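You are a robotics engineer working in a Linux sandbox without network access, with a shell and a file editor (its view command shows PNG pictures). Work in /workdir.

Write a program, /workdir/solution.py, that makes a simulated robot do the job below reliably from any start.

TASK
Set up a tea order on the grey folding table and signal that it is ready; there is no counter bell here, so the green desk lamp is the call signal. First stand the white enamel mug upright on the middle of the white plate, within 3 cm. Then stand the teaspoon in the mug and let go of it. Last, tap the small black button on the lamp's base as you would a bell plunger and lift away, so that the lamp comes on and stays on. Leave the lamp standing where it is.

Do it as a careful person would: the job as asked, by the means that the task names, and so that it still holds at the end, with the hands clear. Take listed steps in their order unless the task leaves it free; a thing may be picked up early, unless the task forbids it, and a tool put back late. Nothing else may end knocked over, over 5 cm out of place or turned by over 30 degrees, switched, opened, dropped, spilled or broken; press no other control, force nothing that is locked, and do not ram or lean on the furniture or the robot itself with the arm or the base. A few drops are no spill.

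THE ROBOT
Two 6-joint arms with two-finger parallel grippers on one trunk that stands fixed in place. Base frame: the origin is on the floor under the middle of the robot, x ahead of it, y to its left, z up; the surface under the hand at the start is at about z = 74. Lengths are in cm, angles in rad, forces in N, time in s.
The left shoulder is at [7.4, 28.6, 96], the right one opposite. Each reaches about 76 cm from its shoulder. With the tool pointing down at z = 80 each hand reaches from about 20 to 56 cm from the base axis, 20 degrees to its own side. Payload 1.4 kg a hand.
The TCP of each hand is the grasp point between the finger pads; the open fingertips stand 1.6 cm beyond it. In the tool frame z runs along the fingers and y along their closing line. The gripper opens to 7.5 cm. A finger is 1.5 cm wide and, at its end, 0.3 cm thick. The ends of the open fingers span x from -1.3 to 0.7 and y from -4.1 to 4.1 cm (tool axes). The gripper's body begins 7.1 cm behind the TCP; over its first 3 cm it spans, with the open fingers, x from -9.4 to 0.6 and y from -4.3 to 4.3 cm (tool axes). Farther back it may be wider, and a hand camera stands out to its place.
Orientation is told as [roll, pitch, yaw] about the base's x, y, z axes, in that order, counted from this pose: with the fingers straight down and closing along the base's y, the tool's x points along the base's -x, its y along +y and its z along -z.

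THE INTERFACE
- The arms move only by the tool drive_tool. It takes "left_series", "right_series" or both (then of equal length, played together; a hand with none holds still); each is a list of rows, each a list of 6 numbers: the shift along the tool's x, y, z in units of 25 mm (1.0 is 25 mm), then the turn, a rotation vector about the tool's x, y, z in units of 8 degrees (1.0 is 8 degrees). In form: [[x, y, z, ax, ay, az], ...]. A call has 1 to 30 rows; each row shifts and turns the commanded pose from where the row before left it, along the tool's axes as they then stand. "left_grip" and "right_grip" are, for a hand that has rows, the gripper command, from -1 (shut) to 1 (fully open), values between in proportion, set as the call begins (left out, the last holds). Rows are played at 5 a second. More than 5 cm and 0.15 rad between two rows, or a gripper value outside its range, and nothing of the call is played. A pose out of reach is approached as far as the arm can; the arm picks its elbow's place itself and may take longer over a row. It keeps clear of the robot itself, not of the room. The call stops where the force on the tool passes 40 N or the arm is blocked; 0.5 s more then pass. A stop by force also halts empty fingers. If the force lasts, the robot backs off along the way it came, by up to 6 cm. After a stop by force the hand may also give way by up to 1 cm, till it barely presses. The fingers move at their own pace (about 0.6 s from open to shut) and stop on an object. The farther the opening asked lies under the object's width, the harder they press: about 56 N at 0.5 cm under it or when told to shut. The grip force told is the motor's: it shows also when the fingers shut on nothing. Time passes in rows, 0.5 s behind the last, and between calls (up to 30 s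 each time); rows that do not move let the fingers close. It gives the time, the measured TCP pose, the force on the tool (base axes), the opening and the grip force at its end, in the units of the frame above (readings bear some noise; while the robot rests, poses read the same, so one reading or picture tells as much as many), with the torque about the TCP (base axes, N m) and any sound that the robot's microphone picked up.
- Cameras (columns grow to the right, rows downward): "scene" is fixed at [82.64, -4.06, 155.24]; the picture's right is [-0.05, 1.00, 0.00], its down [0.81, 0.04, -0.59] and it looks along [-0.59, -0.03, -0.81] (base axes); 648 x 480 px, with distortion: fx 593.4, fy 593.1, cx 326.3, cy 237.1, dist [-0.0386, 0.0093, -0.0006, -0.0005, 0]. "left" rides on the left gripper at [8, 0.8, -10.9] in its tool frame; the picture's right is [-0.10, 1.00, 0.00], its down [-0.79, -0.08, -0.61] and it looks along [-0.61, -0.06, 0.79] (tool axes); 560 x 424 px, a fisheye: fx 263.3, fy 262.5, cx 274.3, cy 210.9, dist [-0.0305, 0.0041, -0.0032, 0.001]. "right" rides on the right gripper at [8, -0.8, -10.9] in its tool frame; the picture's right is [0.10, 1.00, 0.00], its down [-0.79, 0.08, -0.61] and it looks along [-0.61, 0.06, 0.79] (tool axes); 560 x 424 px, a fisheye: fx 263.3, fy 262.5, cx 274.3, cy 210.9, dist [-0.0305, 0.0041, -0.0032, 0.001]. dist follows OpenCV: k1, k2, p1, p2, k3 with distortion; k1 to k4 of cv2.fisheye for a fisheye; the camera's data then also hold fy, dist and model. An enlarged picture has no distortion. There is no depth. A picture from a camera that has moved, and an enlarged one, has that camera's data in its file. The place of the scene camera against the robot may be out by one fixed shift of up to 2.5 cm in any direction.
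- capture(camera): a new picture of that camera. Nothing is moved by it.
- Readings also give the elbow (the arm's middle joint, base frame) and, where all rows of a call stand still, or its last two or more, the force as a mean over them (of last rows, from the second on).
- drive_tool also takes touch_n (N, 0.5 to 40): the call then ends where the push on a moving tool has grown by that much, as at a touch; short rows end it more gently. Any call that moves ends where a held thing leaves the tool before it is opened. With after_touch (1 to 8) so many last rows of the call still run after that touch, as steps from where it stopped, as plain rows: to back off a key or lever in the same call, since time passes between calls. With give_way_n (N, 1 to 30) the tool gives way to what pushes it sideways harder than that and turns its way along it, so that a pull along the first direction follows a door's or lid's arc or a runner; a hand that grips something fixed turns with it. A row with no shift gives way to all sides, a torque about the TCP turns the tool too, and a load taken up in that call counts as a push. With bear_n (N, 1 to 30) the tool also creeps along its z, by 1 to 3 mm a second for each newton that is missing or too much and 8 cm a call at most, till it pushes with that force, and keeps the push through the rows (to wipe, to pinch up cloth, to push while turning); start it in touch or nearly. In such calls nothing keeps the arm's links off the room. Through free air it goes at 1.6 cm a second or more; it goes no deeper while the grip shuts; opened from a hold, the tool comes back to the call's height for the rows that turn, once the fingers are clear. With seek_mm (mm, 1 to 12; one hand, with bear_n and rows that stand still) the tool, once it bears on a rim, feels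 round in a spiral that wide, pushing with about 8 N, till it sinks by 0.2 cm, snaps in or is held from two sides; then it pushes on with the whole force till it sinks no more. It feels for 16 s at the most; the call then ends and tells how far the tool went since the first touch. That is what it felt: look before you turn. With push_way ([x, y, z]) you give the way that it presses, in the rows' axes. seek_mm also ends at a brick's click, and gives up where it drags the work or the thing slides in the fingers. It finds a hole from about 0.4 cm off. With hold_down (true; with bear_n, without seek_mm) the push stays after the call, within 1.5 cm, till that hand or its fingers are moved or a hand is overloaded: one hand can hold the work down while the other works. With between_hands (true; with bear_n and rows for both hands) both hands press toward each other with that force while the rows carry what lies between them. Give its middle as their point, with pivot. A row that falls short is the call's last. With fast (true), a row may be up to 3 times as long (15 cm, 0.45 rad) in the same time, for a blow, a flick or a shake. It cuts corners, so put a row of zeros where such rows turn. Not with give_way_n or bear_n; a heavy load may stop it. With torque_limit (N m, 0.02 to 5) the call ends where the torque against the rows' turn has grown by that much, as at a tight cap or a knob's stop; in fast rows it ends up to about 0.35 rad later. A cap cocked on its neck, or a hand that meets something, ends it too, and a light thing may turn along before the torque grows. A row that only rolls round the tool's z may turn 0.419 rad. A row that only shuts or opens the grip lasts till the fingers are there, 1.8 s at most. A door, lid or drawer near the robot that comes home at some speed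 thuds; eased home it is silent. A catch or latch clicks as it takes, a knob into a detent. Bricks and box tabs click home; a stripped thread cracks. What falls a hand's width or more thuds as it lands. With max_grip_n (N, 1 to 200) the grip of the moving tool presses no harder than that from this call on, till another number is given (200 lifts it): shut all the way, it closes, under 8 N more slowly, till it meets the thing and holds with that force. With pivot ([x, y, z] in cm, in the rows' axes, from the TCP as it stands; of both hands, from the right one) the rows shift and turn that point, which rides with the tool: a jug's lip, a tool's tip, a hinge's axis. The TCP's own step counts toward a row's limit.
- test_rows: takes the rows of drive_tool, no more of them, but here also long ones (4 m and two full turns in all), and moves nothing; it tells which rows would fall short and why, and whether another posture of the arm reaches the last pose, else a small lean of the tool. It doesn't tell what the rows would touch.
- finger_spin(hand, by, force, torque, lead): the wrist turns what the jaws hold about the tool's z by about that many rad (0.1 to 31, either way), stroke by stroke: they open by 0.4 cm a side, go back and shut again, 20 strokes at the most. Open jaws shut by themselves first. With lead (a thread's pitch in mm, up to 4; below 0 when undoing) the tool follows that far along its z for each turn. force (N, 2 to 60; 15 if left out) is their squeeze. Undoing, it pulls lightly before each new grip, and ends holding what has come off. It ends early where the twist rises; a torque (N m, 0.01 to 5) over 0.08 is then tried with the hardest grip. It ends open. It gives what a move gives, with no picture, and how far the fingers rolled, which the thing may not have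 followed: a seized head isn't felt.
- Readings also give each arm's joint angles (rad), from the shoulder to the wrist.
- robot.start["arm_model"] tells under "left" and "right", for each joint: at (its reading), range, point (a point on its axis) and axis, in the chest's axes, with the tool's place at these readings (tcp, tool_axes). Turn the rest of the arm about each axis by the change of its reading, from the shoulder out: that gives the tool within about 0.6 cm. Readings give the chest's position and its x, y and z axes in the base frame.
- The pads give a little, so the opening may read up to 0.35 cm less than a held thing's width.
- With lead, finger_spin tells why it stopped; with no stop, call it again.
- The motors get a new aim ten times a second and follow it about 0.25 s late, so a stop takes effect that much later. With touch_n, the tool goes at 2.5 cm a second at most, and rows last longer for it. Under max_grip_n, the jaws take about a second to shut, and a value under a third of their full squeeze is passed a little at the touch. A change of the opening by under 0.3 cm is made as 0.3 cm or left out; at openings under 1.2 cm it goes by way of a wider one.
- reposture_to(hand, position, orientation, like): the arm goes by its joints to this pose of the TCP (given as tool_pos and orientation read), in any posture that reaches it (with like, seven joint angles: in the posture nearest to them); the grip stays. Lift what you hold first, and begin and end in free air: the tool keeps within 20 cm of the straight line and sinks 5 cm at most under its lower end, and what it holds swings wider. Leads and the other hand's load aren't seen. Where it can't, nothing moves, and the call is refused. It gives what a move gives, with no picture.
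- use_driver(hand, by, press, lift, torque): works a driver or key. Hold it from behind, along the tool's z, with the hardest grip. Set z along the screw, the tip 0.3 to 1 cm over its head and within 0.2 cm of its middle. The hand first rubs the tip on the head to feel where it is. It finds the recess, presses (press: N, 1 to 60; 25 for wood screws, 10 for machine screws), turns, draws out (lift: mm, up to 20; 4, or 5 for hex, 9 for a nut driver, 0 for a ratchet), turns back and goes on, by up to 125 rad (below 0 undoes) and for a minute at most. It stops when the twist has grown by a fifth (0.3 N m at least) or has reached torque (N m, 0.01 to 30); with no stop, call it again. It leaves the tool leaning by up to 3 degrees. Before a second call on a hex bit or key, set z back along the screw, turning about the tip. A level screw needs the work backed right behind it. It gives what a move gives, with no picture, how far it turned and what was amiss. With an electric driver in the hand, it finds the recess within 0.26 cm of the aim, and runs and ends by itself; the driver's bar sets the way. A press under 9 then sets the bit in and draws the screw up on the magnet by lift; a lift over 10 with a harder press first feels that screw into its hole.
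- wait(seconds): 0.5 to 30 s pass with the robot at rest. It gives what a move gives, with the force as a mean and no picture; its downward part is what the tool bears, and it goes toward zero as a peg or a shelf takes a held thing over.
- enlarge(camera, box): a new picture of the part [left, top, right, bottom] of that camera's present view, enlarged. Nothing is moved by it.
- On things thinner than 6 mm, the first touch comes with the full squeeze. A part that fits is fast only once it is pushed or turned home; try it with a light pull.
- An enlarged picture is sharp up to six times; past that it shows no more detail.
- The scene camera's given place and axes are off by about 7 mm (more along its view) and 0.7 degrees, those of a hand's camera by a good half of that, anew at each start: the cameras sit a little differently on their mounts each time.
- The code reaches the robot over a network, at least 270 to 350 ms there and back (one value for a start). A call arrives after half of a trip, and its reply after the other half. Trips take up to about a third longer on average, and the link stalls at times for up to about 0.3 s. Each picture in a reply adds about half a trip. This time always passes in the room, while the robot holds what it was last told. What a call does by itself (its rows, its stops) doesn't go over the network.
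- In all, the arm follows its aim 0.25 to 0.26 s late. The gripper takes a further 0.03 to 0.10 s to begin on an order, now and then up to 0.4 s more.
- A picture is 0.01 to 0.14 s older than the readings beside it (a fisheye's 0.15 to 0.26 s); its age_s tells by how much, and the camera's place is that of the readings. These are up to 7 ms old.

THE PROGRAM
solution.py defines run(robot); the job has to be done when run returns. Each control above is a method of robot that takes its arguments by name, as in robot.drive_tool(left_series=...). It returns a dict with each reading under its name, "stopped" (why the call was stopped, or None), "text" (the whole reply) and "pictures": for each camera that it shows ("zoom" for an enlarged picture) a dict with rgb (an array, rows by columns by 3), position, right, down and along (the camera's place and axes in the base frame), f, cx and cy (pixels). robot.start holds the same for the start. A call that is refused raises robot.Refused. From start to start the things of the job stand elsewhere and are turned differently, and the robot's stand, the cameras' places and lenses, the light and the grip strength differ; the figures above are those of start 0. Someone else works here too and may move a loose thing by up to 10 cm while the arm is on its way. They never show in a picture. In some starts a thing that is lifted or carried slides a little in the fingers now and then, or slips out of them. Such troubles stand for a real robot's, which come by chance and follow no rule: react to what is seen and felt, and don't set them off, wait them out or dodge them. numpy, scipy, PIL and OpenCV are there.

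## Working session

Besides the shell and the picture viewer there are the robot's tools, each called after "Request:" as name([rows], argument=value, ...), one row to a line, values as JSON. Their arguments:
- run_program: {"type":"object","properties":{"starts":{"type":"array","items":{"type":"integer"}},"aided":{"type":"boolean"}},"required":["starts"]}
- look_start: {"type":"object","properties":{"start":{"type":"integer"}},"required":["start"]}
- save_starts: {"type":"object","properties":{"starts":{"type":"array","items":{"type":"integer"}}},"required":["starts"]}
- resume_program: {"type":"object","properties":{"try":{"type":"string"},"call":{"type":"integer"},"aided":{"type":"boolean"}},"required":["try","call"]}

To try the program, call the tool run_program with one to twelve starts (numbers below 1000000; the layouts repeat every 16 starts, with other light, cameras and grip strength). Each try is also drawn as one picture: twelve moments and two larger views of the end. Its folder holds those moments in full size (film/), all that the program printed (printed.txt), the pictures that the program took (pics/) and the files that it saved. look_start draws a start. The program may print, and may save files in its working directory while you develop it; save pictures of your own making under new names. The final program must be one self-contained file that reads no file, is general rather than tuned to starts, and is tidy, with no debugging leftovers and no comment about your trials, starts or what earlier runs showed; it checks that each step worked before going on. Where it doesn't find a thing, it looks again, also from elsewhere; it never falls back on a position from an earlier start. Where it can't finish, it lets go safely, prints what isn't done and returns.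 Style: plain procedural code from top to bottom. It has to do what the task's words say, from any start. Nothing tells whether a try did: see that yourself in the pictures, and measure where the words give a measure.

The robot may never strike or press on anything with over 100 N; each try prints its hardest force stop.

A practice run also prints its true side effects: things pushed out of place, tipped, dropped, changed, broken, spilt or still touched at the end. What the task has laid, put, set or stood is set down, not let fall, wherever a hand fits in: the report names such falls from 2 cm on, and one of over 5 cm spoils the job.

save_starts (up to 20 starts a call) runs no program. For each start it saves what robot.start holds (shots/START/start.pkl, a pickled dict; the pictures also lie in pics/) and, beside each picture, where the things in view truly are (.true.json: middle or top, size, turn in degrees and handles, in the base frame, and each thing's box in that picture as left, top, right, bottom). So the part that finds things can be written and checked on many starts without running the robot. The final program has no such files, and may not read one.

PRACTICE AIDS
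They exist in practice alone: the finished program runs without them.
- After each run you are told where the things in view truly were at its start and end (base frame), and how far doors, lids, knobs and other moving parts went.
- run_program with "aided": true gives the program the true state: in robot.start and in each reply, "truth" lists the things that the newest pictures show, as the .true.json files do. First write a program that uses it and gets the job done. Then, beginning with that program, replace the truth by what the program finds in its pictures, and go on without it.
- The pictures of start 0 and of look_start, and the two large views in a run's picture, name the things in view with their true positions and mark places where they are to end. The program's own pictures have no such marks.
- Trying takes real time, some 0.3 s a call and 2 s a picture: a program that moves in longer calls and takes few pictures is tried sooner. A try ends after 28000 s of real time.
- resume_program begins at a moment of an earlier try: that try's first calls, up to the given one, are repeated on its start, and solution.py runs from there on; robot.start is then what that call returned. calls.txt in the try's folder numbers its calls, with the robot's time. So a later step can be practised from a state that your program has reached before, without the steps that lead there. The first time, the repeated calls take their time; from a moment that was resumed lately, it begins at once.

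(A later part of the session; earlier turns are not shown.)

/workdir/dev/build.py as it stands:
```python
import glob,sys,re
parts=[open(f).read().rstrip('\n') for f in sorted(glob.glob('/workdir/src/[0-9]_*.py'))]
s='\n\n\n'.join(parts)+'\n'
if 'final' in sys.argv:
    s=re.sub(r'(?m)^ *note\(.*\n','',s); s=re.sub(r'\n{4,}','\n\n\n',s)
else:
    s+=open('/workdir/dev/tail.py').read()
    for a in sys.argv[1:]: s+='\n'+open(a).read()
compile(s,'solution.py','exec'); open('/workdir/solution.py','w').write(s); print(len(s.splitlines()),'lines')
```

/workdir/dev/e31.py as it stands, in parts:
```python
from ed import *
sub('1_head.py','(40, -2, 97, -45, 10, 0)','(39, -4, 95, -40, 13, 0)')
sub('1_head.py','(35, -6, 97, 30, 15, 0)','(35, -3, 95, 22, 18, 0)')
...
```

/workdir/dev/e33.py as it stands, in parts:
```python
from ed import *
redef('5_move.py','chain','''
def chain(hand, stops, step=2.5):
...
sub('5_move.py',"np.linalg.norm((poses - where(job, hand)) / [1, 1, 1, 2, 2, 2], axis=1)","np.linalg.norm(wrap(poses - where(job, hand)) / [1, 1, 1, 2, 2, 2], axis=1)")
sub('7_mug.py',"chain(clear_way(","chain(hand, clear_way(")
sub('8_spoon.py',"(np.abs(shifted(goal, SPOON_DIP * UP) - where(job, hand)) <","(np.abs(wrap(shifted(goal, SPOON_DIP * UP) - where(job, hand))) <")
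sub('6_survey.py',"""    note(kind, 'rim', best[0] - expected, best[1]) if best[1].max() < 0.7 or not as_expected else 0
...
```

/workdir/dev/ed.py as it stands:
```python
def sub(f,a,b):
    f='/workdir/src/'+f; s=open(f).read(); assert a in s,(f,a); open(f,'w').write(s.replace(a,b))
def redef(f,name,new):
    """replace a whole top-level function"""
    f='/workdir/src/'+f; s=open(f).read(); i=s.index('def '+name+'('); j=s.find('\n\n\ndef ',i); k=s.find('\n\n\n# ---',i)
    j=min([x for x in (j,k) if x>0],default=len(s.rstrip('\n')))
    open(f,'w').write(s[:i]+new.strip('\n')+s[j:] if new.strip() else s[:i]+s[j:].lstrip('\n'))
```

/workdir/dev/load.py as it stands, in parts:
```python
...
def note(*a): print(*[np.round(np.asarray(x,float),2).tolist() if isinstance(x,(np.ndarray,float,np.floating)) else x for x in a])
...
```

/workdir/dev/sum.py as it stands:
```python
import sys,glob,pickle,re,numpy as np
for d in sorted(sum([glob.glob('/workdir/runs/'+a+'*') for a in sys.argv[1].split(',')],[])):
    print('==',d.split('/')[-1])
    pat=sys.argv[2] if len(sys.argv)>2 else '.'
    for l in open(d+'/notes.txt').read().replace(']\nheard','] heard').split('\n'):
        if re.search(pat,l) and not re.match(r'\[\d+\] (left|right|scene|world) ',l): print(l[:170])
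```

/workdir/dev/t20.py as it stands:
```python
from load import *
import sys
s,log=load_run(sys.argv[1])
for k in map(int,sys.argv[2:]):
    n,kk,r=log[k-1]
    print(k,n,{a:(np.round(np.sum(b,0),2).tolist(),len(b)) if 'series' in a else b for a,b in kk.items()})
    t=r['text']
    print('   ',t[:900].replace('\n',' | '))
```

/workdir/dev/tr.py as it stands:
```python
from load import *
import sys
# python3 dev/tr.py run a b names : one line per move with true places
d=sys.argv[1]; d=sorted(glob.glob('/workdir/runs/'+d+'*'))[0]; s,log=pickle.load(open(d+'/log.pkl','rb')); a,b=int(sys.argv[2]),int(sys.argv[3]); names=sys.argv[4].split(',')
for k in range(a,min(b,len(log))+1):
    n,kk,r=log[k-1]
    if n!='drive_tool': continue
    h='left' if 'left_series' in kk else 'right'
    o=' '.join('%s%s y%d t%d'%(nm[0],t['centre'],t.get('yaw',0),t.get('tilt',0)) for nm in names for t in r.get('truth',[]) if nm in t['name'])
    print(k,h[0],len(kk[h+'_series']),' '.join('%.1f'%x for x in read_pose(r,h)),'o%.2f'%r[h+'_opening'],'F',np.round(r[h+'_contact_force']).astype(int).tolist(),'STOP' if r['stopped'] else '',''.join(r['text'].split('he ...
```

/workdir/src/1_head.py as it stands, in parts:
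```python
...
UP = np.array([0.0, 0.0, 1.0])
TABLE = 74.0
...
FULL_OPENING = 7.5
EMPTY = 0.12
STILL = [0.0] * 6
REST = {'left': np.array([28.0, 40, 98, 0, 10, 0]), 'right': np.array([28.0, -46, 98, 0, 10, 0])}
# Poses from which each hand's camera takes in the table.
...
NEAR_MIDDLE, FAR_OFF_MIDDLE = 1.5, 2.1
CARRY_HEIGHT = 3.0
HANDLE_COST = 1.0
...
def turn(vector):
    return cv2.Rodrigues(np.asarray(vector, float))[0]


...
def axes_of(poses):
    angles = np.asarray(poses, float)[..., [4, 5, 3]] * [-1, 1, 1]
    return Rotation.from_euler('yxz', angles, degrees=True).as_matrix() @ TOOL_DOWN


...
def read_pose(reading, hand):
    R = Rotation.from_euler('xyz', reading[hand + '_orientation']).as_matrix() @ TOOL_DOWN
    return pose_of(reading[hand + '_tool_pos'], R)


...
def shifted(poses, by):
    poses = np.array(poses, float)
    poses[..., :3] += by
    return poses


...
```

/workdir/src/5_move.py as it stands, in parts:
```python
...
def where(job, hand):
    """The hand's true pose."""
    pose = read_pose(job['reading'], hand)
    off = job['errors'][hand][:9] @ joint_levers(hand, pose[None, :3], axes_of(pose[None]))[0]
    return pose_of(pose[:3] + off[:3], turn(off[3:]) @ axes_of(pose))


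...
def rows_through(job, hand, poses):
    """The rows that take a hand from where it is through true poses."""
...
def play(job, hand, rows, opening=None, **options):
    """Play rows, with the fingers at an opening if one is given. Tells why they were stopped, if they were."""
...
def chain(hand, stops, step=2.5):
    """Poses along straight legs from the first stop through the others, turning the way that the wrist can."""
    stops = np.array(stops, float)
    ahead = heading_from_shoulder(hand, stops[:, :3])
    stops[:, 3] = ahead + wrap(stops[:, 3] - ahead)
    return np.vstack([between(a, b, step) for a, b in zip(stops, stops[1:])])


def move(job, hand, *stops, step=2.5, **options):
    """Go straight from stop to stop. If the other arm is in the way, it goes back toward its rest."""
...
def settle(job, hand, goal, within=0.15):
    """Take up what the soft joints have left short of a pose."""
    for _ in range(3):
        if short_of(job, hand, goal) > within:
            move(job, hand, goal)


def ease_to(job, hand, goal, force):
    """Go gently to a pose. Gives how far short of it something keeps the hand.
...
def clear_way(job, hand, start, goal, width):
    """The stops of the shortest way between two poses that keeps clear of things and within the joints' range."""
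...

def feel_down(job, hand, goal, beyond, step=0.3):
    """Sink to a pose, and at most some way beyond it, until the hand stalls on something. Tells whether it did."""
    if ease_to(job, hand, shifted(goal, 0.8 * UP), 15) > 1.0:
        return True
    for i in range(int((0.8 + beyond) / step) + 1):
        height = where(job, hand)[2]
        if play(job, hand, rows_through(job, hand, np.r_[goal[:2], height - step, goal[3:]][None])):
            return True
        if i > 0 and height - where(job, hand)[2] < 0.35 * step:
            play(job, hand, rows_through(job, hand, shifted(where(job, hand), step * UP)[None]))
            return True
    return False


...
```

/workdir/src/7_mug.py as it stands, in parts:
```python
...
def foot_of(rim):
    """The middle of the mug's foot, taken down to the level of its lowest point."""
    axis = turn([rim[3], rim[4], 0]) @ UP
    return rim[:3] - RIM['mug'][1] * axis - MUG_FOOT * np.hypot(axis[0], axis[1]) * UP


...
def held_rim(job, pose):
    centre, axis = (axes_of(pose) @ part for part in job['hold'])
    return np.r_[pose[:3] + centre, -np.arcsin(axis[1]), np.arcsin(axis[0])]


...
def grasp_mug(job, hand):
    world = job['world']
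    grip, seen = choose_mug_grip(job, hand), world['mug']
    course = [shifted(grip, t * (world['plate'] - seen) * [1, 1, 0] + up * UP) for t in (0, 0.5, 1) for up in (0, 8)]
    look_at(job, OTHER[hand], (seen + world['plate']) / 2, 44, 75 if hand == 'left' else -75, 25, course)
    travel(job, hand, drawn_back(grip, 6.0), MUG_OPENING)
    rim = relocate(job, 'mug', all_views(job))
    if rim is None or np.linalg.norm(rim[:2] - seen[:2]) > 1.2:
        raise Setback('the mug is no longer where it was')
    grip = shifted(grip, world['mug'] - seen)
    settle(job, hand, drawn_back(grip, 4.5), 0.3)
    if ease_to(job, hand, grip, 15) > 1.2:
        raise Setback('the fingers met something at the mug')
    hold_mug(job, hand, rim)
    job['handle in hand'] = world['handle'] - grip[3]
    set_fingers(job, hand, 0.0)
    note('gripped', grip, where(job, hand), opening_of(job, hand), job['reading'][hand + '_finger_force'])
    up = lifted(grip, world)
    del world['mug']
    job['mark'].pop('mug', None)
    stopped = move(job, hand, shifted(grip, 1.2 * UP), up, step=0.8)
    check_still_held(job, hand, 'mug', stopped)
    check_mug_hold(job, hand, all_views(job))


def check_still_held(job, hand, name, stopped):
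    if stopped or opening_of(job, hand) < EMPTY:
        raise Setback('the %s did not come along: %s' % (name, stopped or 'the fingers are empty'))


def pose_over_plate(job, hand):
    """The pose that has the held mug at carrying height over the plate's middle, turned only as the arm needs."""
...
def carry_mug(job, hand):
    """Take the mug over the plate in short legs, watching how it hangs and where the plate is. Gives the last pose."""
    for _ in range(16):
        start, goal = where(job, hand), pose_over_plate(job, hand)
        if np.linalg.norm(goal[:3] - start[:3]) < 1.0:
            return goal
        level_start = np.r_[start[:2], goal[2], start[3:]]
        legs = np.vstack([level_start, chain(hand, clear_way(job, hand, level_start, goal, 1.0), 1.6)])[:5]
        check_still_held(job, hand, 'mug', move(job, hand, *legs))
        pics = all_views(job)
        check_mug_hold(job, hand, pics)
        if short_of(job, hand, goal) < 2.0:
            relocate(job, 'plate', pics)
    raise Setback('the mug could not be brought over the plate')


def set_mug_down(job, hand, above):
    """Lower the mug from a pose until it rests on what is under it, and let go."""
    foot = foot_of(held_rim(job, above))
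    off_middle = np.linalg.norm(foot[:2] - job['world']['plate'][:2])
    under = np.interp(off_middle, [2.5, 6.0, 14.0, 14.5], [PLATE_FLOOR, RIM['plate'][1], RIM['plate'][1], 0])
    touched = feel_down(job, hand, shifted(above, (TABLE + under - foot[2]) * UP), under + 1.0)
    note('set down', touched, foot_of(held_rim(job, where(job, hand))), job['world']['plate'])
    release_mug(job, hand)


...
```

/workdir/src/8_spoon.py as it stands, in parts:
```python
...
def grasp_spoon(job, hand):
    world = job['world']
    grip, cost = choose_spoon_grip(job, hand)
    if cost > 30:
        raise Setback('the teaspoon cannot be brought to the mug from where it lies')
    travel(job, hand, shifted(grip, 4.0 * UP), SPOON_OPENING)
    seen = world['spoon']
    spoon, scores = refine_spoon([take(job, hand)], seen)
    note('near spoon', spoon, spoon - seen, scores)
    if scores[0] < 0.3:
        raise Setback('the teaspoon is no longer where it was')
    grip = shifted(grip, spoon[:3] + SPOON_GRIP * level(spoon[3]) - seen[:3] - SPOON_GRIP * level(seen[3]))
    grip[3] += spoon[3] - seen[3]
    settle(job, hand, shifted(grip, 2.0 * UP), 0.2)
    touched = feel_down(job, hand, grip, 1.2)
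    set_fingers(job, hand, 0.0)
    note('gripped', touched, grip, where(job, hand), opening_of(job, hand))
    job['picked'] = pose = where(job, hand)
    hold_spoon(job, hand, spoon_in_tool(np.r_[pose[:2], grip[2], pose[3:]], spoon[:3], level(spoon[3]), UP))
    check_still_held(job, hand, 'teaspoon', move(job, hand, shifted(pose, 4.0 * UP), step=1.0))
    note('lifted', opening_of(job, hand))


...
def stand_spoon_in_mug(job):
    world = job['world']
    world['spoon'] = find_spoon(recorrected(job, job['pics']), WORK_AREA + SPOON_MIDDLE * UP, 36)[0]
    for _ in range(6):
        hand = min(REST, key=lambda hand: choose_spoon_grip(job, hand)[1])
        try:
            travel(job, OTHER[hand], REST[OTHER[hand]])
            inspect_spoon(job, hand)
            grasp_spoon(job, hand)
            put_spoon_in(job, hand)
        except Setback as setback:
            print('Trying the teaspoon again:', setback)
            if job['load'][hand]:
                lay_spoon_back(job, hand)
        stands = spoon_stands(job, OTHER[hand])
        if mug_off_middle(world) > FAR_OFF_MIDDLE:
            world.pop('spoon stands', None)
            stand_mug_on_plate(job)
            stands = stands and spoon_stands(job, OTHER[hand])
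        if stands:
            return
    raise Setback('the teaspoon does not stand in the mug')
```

```bash
cd /workdir && cat dev/tail.py; python3 dev/tr.py 020_start51 36 60 mug,plate
```

```text
# ======== development wrapper
import pickle as _pk, time as _tm, traceback as _tb
_LOG = []; _OUT = []; _JOB = []
def note(*a):
    _OUT.append('[%d] ' % len(_LOG) + ' '.join(str(np.round(np.asarray(x, float), 2).tolist()) if isinstance(x, (np.ndarray, float, np.floating)) else str(x) for x in a))
def _strip(r):
    r = dict(r)
    if 'pictures' in r: r['pictures'] = {c: {k: v for k, v in p.items() if k != 'rgb'} for c, p in r['pictures'].items()}
    return r
class _Spy:
    def __init__(s, robot): s._r = robot; s.start = robot.start; s.Refused = robot.Refused
    def __getattr__(s, n):
        f = getattr(s._r, n)
        def g(**k):
            r = f(**k); _LOG.append((n, k, _strip(r)))
            if r.get('stopped'): note('STOP', r['stopped'][:75])
            return r
        return g
def _trace(name):
    f = globals()[name]
    def g(*a, **k):
        t = _tm.process_time()
        try: r = f(*a, **k)
        except Exception as e:
            note(name, 'raised', repr(e)); raise
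        note(name, [x for x in a if isinstance(x, str)], '%.1fs' % (_tm.process_time() - t), '->', *(r if isinstance(r, tuple) else [r])[:_TRACE[name]])
        return r
    globals()[name] = g
_new_job = new_job
def new_job(robot):
    j = _new_job(robot); _JOB.append(j); return j
_run = run
def run(robot):
    for n in _TRACE:
        if n in globals(): _trace(n)
    try: (globals().get('_probe') or _run)(_Spy(robot))
    except Exception: print(_tb.format_exc()[-900:])
    if _JOB:
        j = _JOB[0]; note('world', {k: np.round(np.asarray(v, float), 1).tolist() for k, v in j['world'].items()})
        for k, v in j['errors'].items(): note(k, v / ERROR_SIZES[k])
    _pk.dump((_strip(robot.start), _LOG), open('log.pkl', 'wb')); open('notes.txt', 'w').write('\n'.join(_OUT) + '\n')
_TRACE = {}
36 r 2 65.4 -12.7 84.0 50.6 51.2 -1.7 o3.59 F [-6, -1, 0]   m[64.5 -9.0 78.0] y-90 t0 p[44.8 -12.8 75.0] y-88 t0
37 r 2 65.7 -12.5 84.4 50.6 52.0 -2.3 o3.59 F [-6, 0, -1]   m[64.5 -9.0 78.0] y-90 t0 p[44.8 -12.8 75.0] y-88 t0
38 r 6 68.1 -9.6 82.1 50.9 52.8 -2.8 o3.59 F [-10, -2, 0]   m[64.5 -9.0 78.0] y-90 t0 p[44.8 -12.8 75.0] y-88 t0
39 r 2 67.9 -9.6 81.6 50.5 51.5 -2.4 o3.59 F [-5, -1, 0]   m[64.5 -9.0 78.0] y-90 t0 p[44.8 -12.8 75.0] y-88 t0
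40 r 4 67.9 -9.3 82.0 50.8 52.0 -1.3 o0.73 F [-4, -1, 3]   m[65.0 -8.8 78.2] y-91 t4 p[44.8 -12.8 75.0] y-88 t0
41 r 7 65.4 -10.4 82.3 50.4 49.6 -1.4 o0.70 F [8, 1, -2]   m[62.4 -10.0 78.4] y-92 t5 p[44.8 -12.8 75.0] y-88 t0
45 r 7 59.2 -11.8 85.3 50.0 49.0 -2.2 o0.38 F [5, 0, -2]   m[57.4 -10.9 79.3] y-106 t17 p[44.8 -12.8 75.0] y-88 t0
49 r 6 53.0 -12.9 87.2 50.1 48.2 -2.5 o0.38 F [6, 0, -2]   m[51.2 -12.2 81.2] y-106 t18 p[38.9 -13.9 75.3] y-90 t3
53 r 6 46.7 -13.7 88.0 50.2 48.5 -2.9 o0.38 F [9, 2, -4]   m[45.0 -12.9 82.0] y-105 t18 p[32.9 -14.9 75.5] y-88 t6
57 r 6 40.8 -13.3 88.6 50.5 48.6 -1.9 o0.38 F [6, 1, -3]   m[39.1 -12.5 82.7] y-105 t17 p[33.0 -14.8 75.0] y-88 t0
```

```bash
cd /workdir && python3 dev/tr.py 020_start52 107 118 teaspoon; python3 dev/tr.py 020_start52 132 145 teaspoon;  python3 dev/tr.py 020_start52 163 169 teaspoon; python3 dev/tr.py 020_start52 183 196 teaspoon; python3 dev/t20.py 020_start52 117 | cut -c1-400
```

```text
107 l 4 46.6 23.5 79.0 70.8 -26.0 -2.6 o3.00 F [2, 0, -2]   t[45.7 19.8 74.7] y-110 t0
109 l 2 47.3 23.8 78.5 71.0 -25.1 -4.8 o3.00 F [0, 0, 1]   t[45.7 19.8 74.7] y-110 t0
110 l 2 47.0 23.9 77.9 70.9 -25.7 -4.0 o3.00 F [-2, -1, 2]   t[45.7 19.8 74.7] y-110 t0
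111 l 3 46.9 23.8 76.5 70.6 -26.0 -3.6 o3.00 F [-4, -1, 2]   t[45.7 19.8 74.7] y-110 t0
112 l 1 47.1 23.8 76.2 70.6 -26.0 -3.6 o3.00 F [-3, 0, 2]   t[45.7 19.8 74.7] y-110 t0
113 l 1 47.3 23.8 76.1 70.6 -25.7 -4.2 o3.00 F [4, 1, 1]   t[45.7 19.8 74.7] y-110 t0
114 l 1 47.3 23.8 76.1 70.6 -25.7 -4.2 o3.00 F [4, 0, -2]   t[45.7 19.8 74.7] y-110 t0
115 l 4 47.2 23.8 76.1 70.5 -25.8 -4.0 o0.70 F [4, 1, 1]   t[45.8 19.8 74.7] y-111 t6
116 l 5 46.9 23.8 79.2 70.6 -26.1 -3.6 o0.70 F [4, 0, -2]   t[45.5 19.7 77.7] y-111 t5
117 l 18 42.3 8.0 92.1 46.1 6.2 -3.1 o0.00 F [-1, 0, 1] STOP  t[49.1 20.2 74.7] y-150 t13
118 l 15 29.9 39.7 98.4 -1.3 13.5 -0.3 o0.00 F [0, -2, -2]   t[49.1 20.2 74.7] y-150 t13
132 l 4 51.8 21.5 79.7 31.7 -8.5 -2.7 o3.00 F [-8, 0, 1]   t[49.1 20.2 74.7] y-150 t13
134 l 2 52.4 22.1 77.4 32.2 -8.8 -3.6 o3.00 F [-13, 0, 1]   t[49.1 20.2 74.7] y-150 t13
135 l 3 52.2 22.1 76.1 31.9 -9.1 -3.3 o3.00 F [4, 0, 0]   t[49.1 20.2 74.7] y-150 t13
136 l 2 52.3 22.2 76.3 31.4 -8.7 -3.6 o3.00 F [-7, 0, 0]   t[49.1 20.2 74.7] y-150 t13
137 l 1 52.5 22.2 76.3 31.8 -8.5 -3.7 o3.00 F [-2, 0, 1]   t[49.1 20.2 74.7] y-150 t13
138 l 1 52.5 22.1 75.9 31.7 -8.4 -3.7 o3.00 F [9, -1, 0]   t[49.1 20.2 74.7] y-150 t13
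139 l 1 52.4 22.1 75.8 31.7 -8.6 -3.7 o3.00 F [-16, 1, 2]   t[49.1 20.2 74.7] y-150 t13
140 l 1 52.5 22.1 75.7 31.9 -8.6 -3.6 o3.00 F [-13, 0, 3]   t[49.1 20.2 74.7] y-150 t13
141 l 1 52.6 22.1 76.0 31.9 -8.5 -3.7 o3.00 F [-8, 1, 1]   t[49.1 20.2 74.7] y-150 t13
142 l 4 52.6 22.0 75.9 31.9 -8.7 -3.5 o0.68 F [-9, 0, 1]   t[49.1 20.2 74.7] y-151 t12
143 l 5 52.1 22.1 78.6 32.0 -9.6 -2.9 o0.68 F [9, -1, -1]   t[48.5 20.3 77.4] y-151 t12
144 l 26 46.7 18.3 84.5 31.9 -8.7 -3.3 o0.00 F [7, -1, 0] STOP  t[49.1 20.0 74.7] y-149 t18
145 l 14 30.1 39.9 98.7 -1.7 13.0 0.0 o0.00 F [3, 0, 2]   t[49.1 20.0 74.7] y-149 t18
163 l 1 51.6 21.6 76.1 29.3 6.1 -3.4 o3.00 F [4, 0, 0]   t[49.1 20.0 74.7] y-149 t18
164 l 1 52.0 21.6 75.9 29.5 6.7 -3.8 o3.00 F [-1, 0, 1]   t[49.1 20.0 74.7] y-149 t18
165 l 1 52.0 21.6 75.8 29.2 6.8 -3.8 o3.00 F [1, 0, 2]   t[49.1 20.0 74.7] y-149 t18
166 l 1 52.1 21.6 75.9 29.2 6.8 -3.8 o3.00 F [0, 0, 1]   t[49.1 20.0 74.7] y-149 t18
167 l 4 51.9 21.6 75.8 29.3 6.4 -3.6 o0.68 F [-6, 0, 2]   t[49.0 20.1 74.7] y-148 t16
168 l 5 51.3 21.7 78.6 29.4 5.1 -2.5 o0.00 F [1, 0, -2] STOP  t[48.5 20.0 74.7] y-150 t13
169 l 15 30.0 39.7 98.2 -1.3 13.2 -0.6 o0.00 F [0, -1, -2]   t[48.5 20.0 74.7] y-150 t13
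183 l 4 51.0 21.4 79.3 32.6 -8.7 -3.1 o3.00 F [-8, 0, 0]   t[48.5 20.0 74.7] y-150 t13
185 l 2 51.7 22.0 77.7 31.3 -8.5 -3.8 o3.00 F [-7, 0, 1]   t[48.5 20.0 74.7] y-150 t13
186 l 2 51.6 21.9 77.4 31.1 -8.9 -3.5 o3.00 F [4, 0, 0]   t[48.5 20.0 74.7] y-150 t13
187 l 2 51.5 21.9 77.3 31.1 -9.2 -3.3 o3.00 F [2, 0, 1]   t[48.5 20.0 74.7] y-150 t13
188 l 3 51.9 21.8 76.7 31.0 -8.3 -3.9 o3.00 F [2, -1, 1]   t[48.5 20.0 74.7] y-150 t13
189 l 2 51.4 21.9 76.0 31.1 -9.0 -3.3 o3.00 F [4, 0, 0]   t[48.5 20.0 74.7] y-150 t13
190 l 2 51.6 21.8 76.5 31.0 -8.6 -3.6 o3.00 F [-4, 0, 0]   t[48.5 20.0 74.7] y-150 t13
191 l 1 51.8 21.9 76.4 31.0 -8.4 -3.7 o3.00 F [8, 0, -1]   t[48.5 20.0 74.7] y-150 t13
192 l 1 51.5 21.8 75.8 31.0 -8.7 -3.5 o3.00 F [4, 0, 1]   t[48.5 20.0 74.7] y-150 t13
193 l 1 51.5 21.9 75.8 31.1 -8.7 -3.5 o3.00 F [-5, 0, 1]   t[48.5 20.0 74.7] y-150 t13
194 l 1 51.8 22.0 76.1 31.1 -8.3 -3.7 o3.00 F [3, 1, 0]   t[48.5 20.0 74.7] y-150 t13
195 l 4 51.7 21.9 76.3 31.2 -8.6 -3.7 o0.00 F [-4, 0, 1]   t[48.5 19.3 74.7] y-151 t13
196 l 5 51.4 21.9 79.1 31.0 -9.5 -3.2 o0.00 F [6, 0, -1]   t[48.5 19.3 74.7] y-151 t13
117 drive_tool {'left_series': ([11.92, -6.57, -7.21, 0.92, -8.36, 6.02], 18)}
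    t: 187.8 | left_tool_pos: [42.32, 7.95, 92.11] | left_orientation: [-0.054, -0.108, 0.81] | left_contact_force: [-0.6, 0.4, 0.6] | left_wrist_torque: [0.02, 0.02, 0.09] | left_opening: 0.0 | left_finger_force: 40.5 | left_joint angles: [0.482, 0.579, 0.0, 1.295, 1.183, 1.66, 1.285] | left_elbow: [20.6, 22.41, 118.1] | right_tool_pos: [27.89, -46.91, 98.26] | right_orientation: [-0.044, -0.162,
```

```bash
cd /workdir && python3 dev/tr.py 020_start48 90 100 teaspoon; python3 dev/tr.py 020_start52 33 44 mug; python3 dev/sum.py 020_start54 'spoon|gripped|lifted|STOP' | cut -c1-150; cat runs/020_start52/printed.txt | tail -8
```

```text
90 r 4 22.7 19.5 79.9 83.2 13.5 -1.0 o0.00 F [-2, -6, 1]   t[23.9 15.1 74.7] y-93 t0
91 r 4 22.7 19.4 79.8 83.3 13.1 -0.9 o3.00 F [-1, -8, 0]   t[23.9 15.1 74.7] y-93 t0
93 r 2 22.4 19.9 78.2 84.6 13.4 -0.5 o3.00 F [1, 3, 1]   t[23.9 15.1 74.7] y-93 t0
94 r 3 22.4 20.0 77.2 84.6 13.0 -0.5 o3.00 F [-2, -2, 1] STOP  t[23.9 15.1 74.7] y-93 t0
95 r 1 22.3 19.8 76.5 84.6 13.1 -0.5 o3.00 F [4, 8, 0]   t[23.9 15.1 74.7] y-93 t0
96 r 1 22.4 20.0 76.7 84.5 13.4 -0.6 o3.00 F [-1, -5, 0]   t[23.9 15.1 74.7] y-93 t0
97 r 1 22.4 20.1 76.9 84.5 13.6 -0.6 o3.00 F [-2, -7, -1]   t[23.9 15.1 74.7] y-93 t0
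98 r 4 22.5 20.3 77.3 84.6 14.1 -0.7 o0.00 F [-1, -2, 0]   t[24.0 15.0 74.7] y-93 t18
99 r 5 22.4 19.8 79.9 84.7 12.4 -0.3 o0.00 F [-2, -4, -2]   t[24.0 15.0 74.7] y-93 t18
100 r 29 29.1 -46.5 97.8 -3.3 12.7 -0.5 o0.00 F [-3, 2, -2]   t[24.0 15.0 74.7] y-93 t18
36 r 2 59.9 -20.2 85.2 31.8 20.7 -2.6 o3.60 F [-4, -1, 1]   m[63.0 -24.6 78.0] y-90 t0
37 r 2 59.7 -20.0 84.6 31.9 19.8 -2.2 o3.60 F [-7, -2, -1]   m[63.0 -24.6 78.0] y-90 t0
38 r 2 59.5 -20.1 83.7 31.5 19.3 -2.3 o3.60 F [7, 1, 0]   m[63.0 -24.6 78.0] y-90 t0
39 r 5 59.6 -20.1 83.8 31.5 19.7 -2.4 o3.60 F [2, 0, 1] STOP  m[63.0 -24.6 78.0] y-90 t0
40 r 5 59.7 -20.0 83.4 31.5 19.6 -2.4 o3.60 F [6, 2, 1] STOP  m[63.0 -24.6 78.0] y-90 t0
41 r 5 59.7 -20.0 83.0 31.5 19.6 -2.4 o3.60 F [3, 1, 0] STOP  m[63.0 -24.6 78.0] y-90 t0
42 r 4 59.9 -19.9 83.1 31.5 19.9 -2.4 o3.60 F [3, 1, -1] STOP  m[63.0 -24.6 78.0] y-90 t0
43 r 2 59.9 -19.9 83.2 31.6 20.0 -2.4 o3.60 F [-5, -1, -1]   m[63.0 -24.6 78.0] y-90 t0
44 r 3 58.8 -20.3 85.3 31.8 19.6 -2.4 o3.60 F [9, 2, 1]   m[63.0 -24.6 78.0] y-90 t0
== 020_start54
[41] gripped [60.52, -12.84, 79.95, 77.0, 50.0, 0.0] [60.78, -12.84, 79.96, 77.0, 49.36, -0.26] 1.27 60.2
[85] spoon [30.29, 21.14, 74.7, -123.93] [0.32, 0.38]
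[88] spoon [30.3, 21.25, 74.7, -120.57] [0.39, 0.38]
[91] near spoon [30.32, 21.02, 74.7, -120.57] [0.01, -0.23, 0.0, 0.0] [0.49]
[97] gripped True [32.32, 24.42, 75.36, 59.43, -25.0, 0.0] [32.17, 24.34, 75.95, 59.48, -25.26, 0.39] 0.7
[98] lifted 0.7
[99] STOP stopped in row 5 (left hand): the held thing left the tool; the commanded p
[104] spoon shows 0.19
[106] spoon shows 0.15
[108] spoon shows 0.22
[112] spoon [32.27, 18.27, 74.7, -136.91] [0.77, 0.5]
[115] near spoon [32.49, 18.3, 74.7, -136.07] [0.21, 0.04, 0.0, 0.84] [0.78]
[122] gripped True [35.34, 21.03, 75.36, 43.93, -25.0, 0.0] [35.38, 20.98, 75.96, 44.04, -25.07, -0.07] 0.68
[123] lifted 0.67
[130] spoon hold [-0.5, -0.03, -0.5] 0.44 0.16 [0.16, 0.28] 0.67
[132] STOP stopped in row 2 (left hand): the force on the tool changed by as much as w
[141] spoon shows 1.0
Trying the mug again: the fingers met something at the mug
Done: mug on the plate
Trying the teaspoon again: the left hand did not arrive: stopped in row 9 (left hand): the held thing left the tool; the commanded pose is now the measured one
Trying the teaspoon again: the left hand did not arrive: stopped in row 5 (left hand): the held thing left the tool; the commanded pose is now the measured one
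Trying the teaspoon again: the teaspoon did not come along: stopped in row 5 (left hand): the held thing left the tool; the commanded pose is now the measured one
Trying the teaspoon again: the teaspoon did not come along: the fingers are empty
Done: teaspoon in the mug
Done: lamp on
```

```bash
cd /workdir && grep -l bear_n dev/*.py; cat > dev/lead.py <<'E'
from load import *
# commanded pose vs read pose
def leads(d):
    d=sorted(glob.glob('/workdir/runs/'+d+'*'))[0]; s,log=pickle.load(open(d+'/log.pkl','rb'))
    cmd={h:(np.array(s[h+'_tool_pos'],float),axes_of(read_pose(s,h))) for h in REST}; out=[]
    for k,(n,kk,r) in enumerate(log,1):
        if n!='drive_tool': continue
        for h in REST:
            if h+'_series' not in kk: continue
            P,R=cmd[h]; P0=P
            for row in kk[h+'_series']:
                P=P+R@np.array(row[:3])*2.5; R=R@turn(np.radians(8*np.array(row[3:])))
            m=read_pose(r,h)
            out.append((k,h,P-P0,m,m[:3]-P,r))
            if r['stopped'] or 'measured one' in r['text']: P,R=m[:3],axes_of(m)
            cmd[h]=P,R
    return out
if __name__=='__main__':
    for k,h,d,m,l,r in leads(sys.argv[1]):
        if int(sys.argv[2])<=k<=int(sys.argv[3]): print(k,h[0],'cmd',d.round(1),'at',m[:3].round(1),'off',l.round(1),'F',np.round(r[h+'_contact_force']),'STOP' if r['stopped'] else '')
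E
python3 dev/lead.py 020_start52 183 196; python3 dev/lead.py 020_start48 90 100;python3 dev/lead.py 020_start51 33 50
```

```text
183 l cmd [0. 0. 0.] at [51.  21.4 79.4] off [ 0.  -0.2  0.2] F [-8. -0.  0.] 
185 l cmd [ 0.6  0.5 -1.8] at [51.7 22.  77.7] off [ 0.2 -0.   0.4] F [-7.  0.  1.] 
186 l cmd [-0.1 -0.1 -0.2] at [51.6 21.9 77.4] off [0.2 0.  0.2] F [ 4.  0. -0.] 
187 l cmd [-0.  -0.1  0.2] at [51.5 21.9 77.4] off [ 0.   0.1 -0. ] F [ 2. -0.  1.] 
188 l cmd [ 0.2 -0.1 -1. ] at [51.9 21.8 76.7] off [0.3 0.  0.3] F [ 2. -1.  1.] 
189 l cmd [-0.2  0.1 -0.3] at [51.4 21.8 76. ] off [ 0.   0.  -0.1] F [ 4. -0. -0.] 
190 l cmd [0.2 0.  0.4] at [51.6 21.8 76.4] off [ 0. -0.  0.] F [-4.  0. -0.] 
191 l cmd [-0.   0.  -0.3] at [51.8 21.8 76.4] off [ 0.2 -0.   0.3] F [ 8.  0. -1.] 
192 l cmd [-0.1  0.  -0.3] at [51.5 21.8 75.8] off [ 0.  -0.1 -0. ] F [ 4. -0.  1.] 
193 l cmd [ 0.1  0.  -0.3] at [51.5 21.9 75.8] off [-0.1 -0.1  0.3] F [-5.  0.  1.] 
194 l cmd [-0.  -0.   0.3] at [51.8 22.  76.1] off [0.2 0.  0.3] F [ 3.  1. -0.] 
195 l cmd [0. 0. 0.] at [51.7 21.9 76.3] off [ 0.1 -0.   0.5] F [-4.  0.  1.] 
196 l cmd [-0. -0.  4.] at [51.4 21.9 79.1] off [-0.2 -0.1 -0.7] F [ 6. -0. -1.] 
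90 r cmd [ 0.4  3.5 -6.1] at [22.7 19.5 79.9] off [ 0.3 -0.   0.3] F [-2. -6.  1.] 
91 r cmd [0. 0. 0.] at [22.7 19.4 79.8] off [ 0.3 -0.1  0.3] F [-1. -8.  0.] 
93 r cmd [-0.3  0.5 -1.8] at [22.4 20.  78.2] off [ 0.3 -0.1  0.3] F [1. 3. 1.] 
94 r cmd [ 0.  -0.  -1.3] at [22.4 20.  77.2] off [ 0.3 -0.   0.6] F [-2. -2.  1.] STOP
95 r cmd [ 0.  -0.  -0.3] at [22.3 19.8 76.5] off [-0.1 -0.1 -0.3] F [4. 8. 0.] 
96 r cmd [ 0.1  0.1 -0.3] at [22.4 20.  76.7] off [-0.1 -0.1  0.1] F [-1. -5. -0.] 
97 r cmd [ 0.  -0.   0.3] at [22.4 20.1 76.9] off [-0.1  0.1  0. ] F [-2. -7. -1.] 
98 r cmd [0. 0. 0.] at [22.5 20.3 77.3] off [-0.   0.3  0.4] F [-1. -2.  0.] 
99 r cmd [0. 0. 4.] at [22.4 19.8 79.9] off [-0.2 -0.3 -1. ] F [-2. -4. -2.] 
100 r cmd [  6.6 -66.4  17.2] at [ 29.  -46.5  97.8] off [-0.1 -0.1 -0.3] F [-3.  2. -2.] 
36 r cmd [ 0.9  0.7 -1.4] at [ 65.4 -12.7  84. ] off [-0.2 -0.2  0.4] F [-6. -1.  0.] 
37 r cmd [0.2 0.3 0.5] at [ 65.7 -12.5  84.4] off [-0.2 -0.3  0.3] F [-6. -0. -1.] 
38 r cmd [ 2.2  2.8 -2.8] at [68.1 -9.6 82.1] off [ 0.1 -0.2  0.7] F [-10.  -2.   0.] 
39 r cmd [-0.2 -0.2 -0.4] at [67.9 -9.6 81.6] off [ 0.2 -0.1  0.7] F [-5. -1.  0.] 
40 r cmd [0. 0. 0.] at [67.9 -9.3 82. ] off [0.2 0.2 1.1] F [-4. -1.  3.] 
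41 r cmd [-2.  -0.9  2.6] at [ 65.4 -10.4  82.3] off [-0.4  0.  -1.2] F [ 8.  1. -2.] 
45 r cmd [-6.2 -0.9  2.9] at [ 59.2 -11.8  85.3] off [-0.3 -0.4 -1.2] F [ 5.  0. -2.] 
49 r cmd [-6.3 -1.1  2.2] at [ 53.  -12.9  87.2] off [-0.2 -0.5 -1.5] F [ 6.  0. -2.] 
```

```bash
cd /workdir && python3 - <<'E'
import glob,re,ast
for d in sorted(glob.glob('runs/01[5-9]*')+glob.glob('runs/020*')):
    try: L=open(d+'/notes.txt').read().split('\n')
    except: continue
    o=''
    for i,l in enumerate(L):
        m=re.match(r'\[\d+\] gripped (True|False) (\[.*?\]) (\[.*?\]) (.*)',l)
        if m:
            a,b=ast.literal_eval(m[2]),ast.literal_eval(m[3])
            nxt=' '.join(L[i+1:i+6])
            o+=' | dz %.2f p%d o%s %s'%(b[2]-a[2],a[4],m[4],'SLIP' if 'left the tool' in nxt else '')
    print(d[5:],o)
E
```

```text
015_start0  | dz 0.39 p-25 o0.7  | dz 0.30 p-25 o0.7 
015_start13 
015_start3  | dz 0.25 p25 o0.66 
016_start14  | dz 0.59 p35 o0.61 
016_start6  | dz 0.38 p-25 o0.7 
016_start8  | dz -0.25 p0 o0.7 
017_start34  | dz 0.37 p-25 o0.7 
017_start36  | dz 0.13 p-25 o0.72 
017_start37  | dz 0.56 p25 o0.74 
017_start39  | dz -0.06 p0 o0.7 
017_start42  | dz 0.02 p-25 o0.7 
017_start43  | dz 1.95 p-25 o0.0  | dz 0.05 p25 o0.7 
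017_start44  | dz 0.37 p25 o0.65 
017_start47  | dz 0.23 p-25 o0.71 
018_start1  | dz -0.28 p0 o0.71 
018_start13  | dz 0.44 p-15 o0.69 
018_start3  | dz 0.22 p25 o0.63 
018_start36  | dz 0.25 p-25 o0.71 
018_start42  | dz 0.25 p-25 o0.7 
018_start43  | dz 0.45 p-25 o0.72 
019_start1  | dz -0.30 p0 o0.71 
019_start17  | dz -0.22 p0 o0.69 
019_start18  | dz 0.33 p-25 o0.72 
019_start21  | dz 0.32 p20 o0.78 
019_start23  | dz -0.12 p0 o0.71 
019_start24  | dz -0.02 p20 o0.68 
019_start30  | dz 0.30 p35 o0.65 
019_start31  | dz 0.25 p-20 o0.71 
020_start48  | dz 1.21 p10 o0.0  | dz 0.34 p-25 o0.69 
020_start50  | dz 0.31 p-25 o0.71 
020_start51  | dz 0.64 p25 o0.65 
020_start52  | dz 0.40 p-25 o0.7 SLIP | dz 0.32 p-10 o0.68 SLIP | dz 0.04 p5 o0.68 SLIP | dz 0.77 p-10 o0.0  | dz 0.05 p5 o0.66 
020_start53  | dz -0.04 p5 o0.68 
020_start54  | dz 0.59 p-25 o0.7 SLIP | dz 0.60 p-25 o0.68 
020_start57  | dz 0.07 p-25 o0.72 
020_start58  | dz 0.08 p-25 o0.71 
020_start59  | dz 0.50 p-25 o0.72 
020_start60  | dz 0.55 p25 o0.65 
020_start61 
020_start62  | dz 0.51 p35 o0.64 
```

```bash
cd /workdir && python3 - <<'E'
import sys; sys.path.insert(0,'dev')
from load import *
for d in sorted(glob.glob('runs/01[5-9]*')+glob.glob('runs/020*')):
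    try: s,log=pickle.load(open(d+'/log.pkl','rb'))
    except: continue
    o='';prev=None
    for k,(n,kk,r) in enumerate(log,1):
        if n!='drive_tool': continue
        h='left' if 'left_series' in kk else 'right'
        m=[t for t in r.get('truth',[]) if 'mug' in t['name']]
        if not m: continue
        p=read_pose(r,h); c=np.array(m[0]['centre']); op=r[h+'_opening']
        if 0.15<op<2 and np.linalg.norm(c-p[:3])<9.5 and r[h+'_finger_force']>20:
            rel=(c[2]-p[2],m[0].get('tilt',0))
            if prev is None: o+=' |p%d o%.1f'%(p[4],op)
            elif prev[0]-rel[0]>0.7 or abs(rel[1]-prev[1])>6: o+=' [%d dz%.1f t%d o%.1f]'%(k,rel[0]-prev[0],rel[1],op)
            prev=rel
        elif prev is not None and op<0.15 and 'left the tool' in (r['stopped'] or ''): o+=' DROP'; prev=None
        elif op>2: prev=None
    print(d[5:],o)
E
```

```text
015_start0  |p13 o0.8
015_start13 
015_start3  |p52 o0.8 |p12 o0.8 [91 dz-1.7 t5 o0.6] |p-46 o0.7
016_start14  |p51 o1.2 |p-33 o0.6
016_start6  |p12 o0.7 |p43 o0.7
016_start8  |p7 o0.8 |p-79 o0.7
017_start34  |p11 o0.8 |p49 o0.7
017_start36  |p20 o0.7 |p10 o0.7 |p43 o0.7
017_start37  |p23 o0.7 [37 dz-2.1 t7 o0.5]
017_start39  |p28 o0.7 |p71 o0.7
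017_start42  |p12 o0.8 |p11 o0.6 [110 dz-0.3 t15 o0.5] |p12 o0.8 |p43 o0.7
017_start43  |p18 o0.7
017_start44  |p18 o0.7 |p-42 o0.7
017_start47  |p9 o0.7 |p42 o0.7
018_start1  |p19 o0.7 |p-81 o0.7
018_start13  |p59 o0.8 |p7 o0.8 |p51 o0.7
018_start3  |p41 o0.7 |p-45 o0.6
018_start36  |p19 o0.7 |p43 o0.7
018_start42  |p33 o0.7 |p47 o0.7
018_start43  |p19 o0.7 |p45 o0.7
019_start1  |p20 o0.7 |p-83 o0.7
019_start17  |p30 o0.7 |p-76 o0.7
019_start18  |p11 o0.8 |p49 o0.7
019_start21  |p13 o0.7 |p-49 o0.8
019_start23  |p7 o0.8 |p72 o0.7
019_start24  |p7 o0.8 |p-49 o0.7
019_start30  |p41 o1.2 |p-35 o0.7
019_start31  |p9 o0.7 |p48 o0.7
020_start48  |p13 o0.7 |p46 o0.7
020_start50  |p11 o0.8 |p49 o0.7
020_start51  |p51 o0.7 [45 dz-2.1 t17 o0.4] |p-36 o0.6
020_start52  |p20 o0.7 |p78 o0.7
020_start53  |p12 o0.7 |p77 o0.7
020_start54  |p49 o1.3 |p42 o0.7
020_start57  |p19 o0.7 [40 dz-1.4 t3 o0.6] |p47 o0.7
020_start58  |p12 o0.7 |p48 o0.7
020_start59  |p19 o0.7 |p46 o0.7
020_start60  |p37 o1.3 |p-39 o0.7
020_start61 
020_start62  |p51 o1.3 |p-37 o0.6
```

```bash
cd /workdir && python3 - <<'E'
import sys; sys.path.insert(0,'dev')
from ed import *
redef('5_move.py','feel_down','''
def feel_down(job, hand, goal, beyond, step=0.4):
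    """Sink to a pose, and at most some way beyond it, until the hand presses lightly on something.

    Gives how far the command has run ahead of the hand.
    """
    if ease_to(job, hand, shifted(goal, 0.8 * UP), 22) > 1.0:
        return 0.0
    lead = 0.0
    while lead < PRESSING_LEAD and where(job, hand)[2] > goal[2] - beyond:
        height = where(job, hand)[2] - step
        if play(job, hand, rows_through(job, hand, np.r_[goal[:2], height, goal[3:]][None])):
            return 0.0
        lead += where(job, hand)[2] - height
    return lead
''')
sub('1_head.py',"EMPTY = 0.12\n","EMPTY = 0.12\nPRESSING_LEAD = 1.0\n")
sub('1_head.py',"CARRY_HEIGHT = 3.0","CARRY_HEIGHT = 4.0")
sub('7_mug.py',"if ease_to(job, hand, grip, 15) > 1.2:","if ease_to(job, hand, grip, 22) > 1.2:")
sub('7_mug.py',"""    stopped = move(job, hand, shifted(grip, 1.2 * UP), up, step=0.8)
    check_still_held(job, hand, 'mug', stopped)
""","""    settle(job, hand, shifted(grip, 1.5 * UP), 0.7)
    check_still_held(job, hand, 'mug', move(job, hand, up, step=0.8))
""")
sub('7_mug.py',"""    for _ in range(16):
        start, goal = where(job, hand), pose_over_plate(job, hand)""","""    for _ in range(20):
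        start, goal = where(job, hand), pose_over_plate(job, hand)""")
sub('7_mug.py',"""        level_start = np.r_[start[:2], goal[2], start[3:]]
        legs = np.vstack([level_start, chain(hand, clear_way(job, hand, level_start, goal, 1.0), 1.6)])[:5]
""","""        legs = [np.r_[start[:2], goal[2], start[3:]]]
        if start[2] > goal[2] - 0.7:
            legs.extend(chain(hand, clear_way(job, hand, legs[0], goal, 1.0), 1.6)[:4])
""")
sub('7_mug.py','''"""Take the mug over the plate in short legs, watching how it hangs and where the plate is. Gives the last pose."""''','''"""Take the mug over the plate in short legs, each begun only when it hangs high enough. Gives the last pose."""''')
sub('7_mug.py',"""    touched = feel_down(job, hand, shifted(above, (TABLE + under - foot[2]) * UP), under + 1.0)
    note('set down', touched, foot_of(held_rim(job, where(job, hand))), job['world']['plate'])
""","""    lead = feel_down(job, hand, shifted(above, (TABLE + under - foot[2]) * UP), under + 1.0)
    note('set down', lead, foot_of(held_rim(job, where(job, hand))), job['world']['plate'])
    move(job, hand, shifted(where(job, hand), 0.6 * lead * UP))
""")
sub('8_spoon.py',"    touched = feel_down(job, hand, grip, 1.2)\n","    lead = feel_down(job, hand, grip, 1.2)\n")
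sub('8_spoon.py',"note('gripped', touched,","note('gripped', lead,")
sub('8_spoon.py',"move(job, hand, shifted(pose, 4.0 * UP), step=1.0))","move(job, hand, shifted(pose, (4.0 + lead) * UP), step=1.0))")
sub('8_spoon.py',"for _ in range(6):\n        hand = min(REST","for _ in range(9):\n        hand = min(REST")
E
python3 dev/build.py; cat dev/t10.py; ls runs/020_start61
```

```text
1495 lines
from load import *
import load
def costs(job,hand):
    grips,cost=mug_grips(job['world'])
    cost=cost+np.abs(grips[:,3]-heading_from_shoulder(hand,grips[:,:3]))/80
    for poses in (drawn_back(grips,6.0),drawn_back(grips,3.0),grips,lifted(grips,job['world'])):
        cost+=tightness(job,hand,poses,MUG_OPENING,touching=('mug','handle'))
    return grips,cost
tot=[];
for i in range(16):
    job,T=true_job(i); w=job['world']; m0=w['mug'].copy(); row=[]
    for a in [None]+list(range(0,360,30)):
        w['mug']=m0+(0 if a is None else 8.5*level(a))
        if np.linalg.norm(w['mug'][:2]-w['lamp'][:2])<13.5 or np.linalg.norm(w['mug'][:2]-w['plate'][:2])<14.5: row.append('   .     '); continue
        g,c=costs(job,'right'); k=c.argmin(); kind='w' if k<266 else 's' if k<284 else 'l'
        row.append('%s%2d%4d%s '%(kind,g[k,4],min(c[k],999),'!' if c[k]>30 else ' ')); 
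        if a is not None: tot.append(c[k])
    print('%2d'%i,''.join(row))
tot=np.array(tot); print((tot>30).mean(),(tot>15).mean())
calls.txt
film
film.png
log.pkl
notes.txt
pics
printed.txt
solution.py
```

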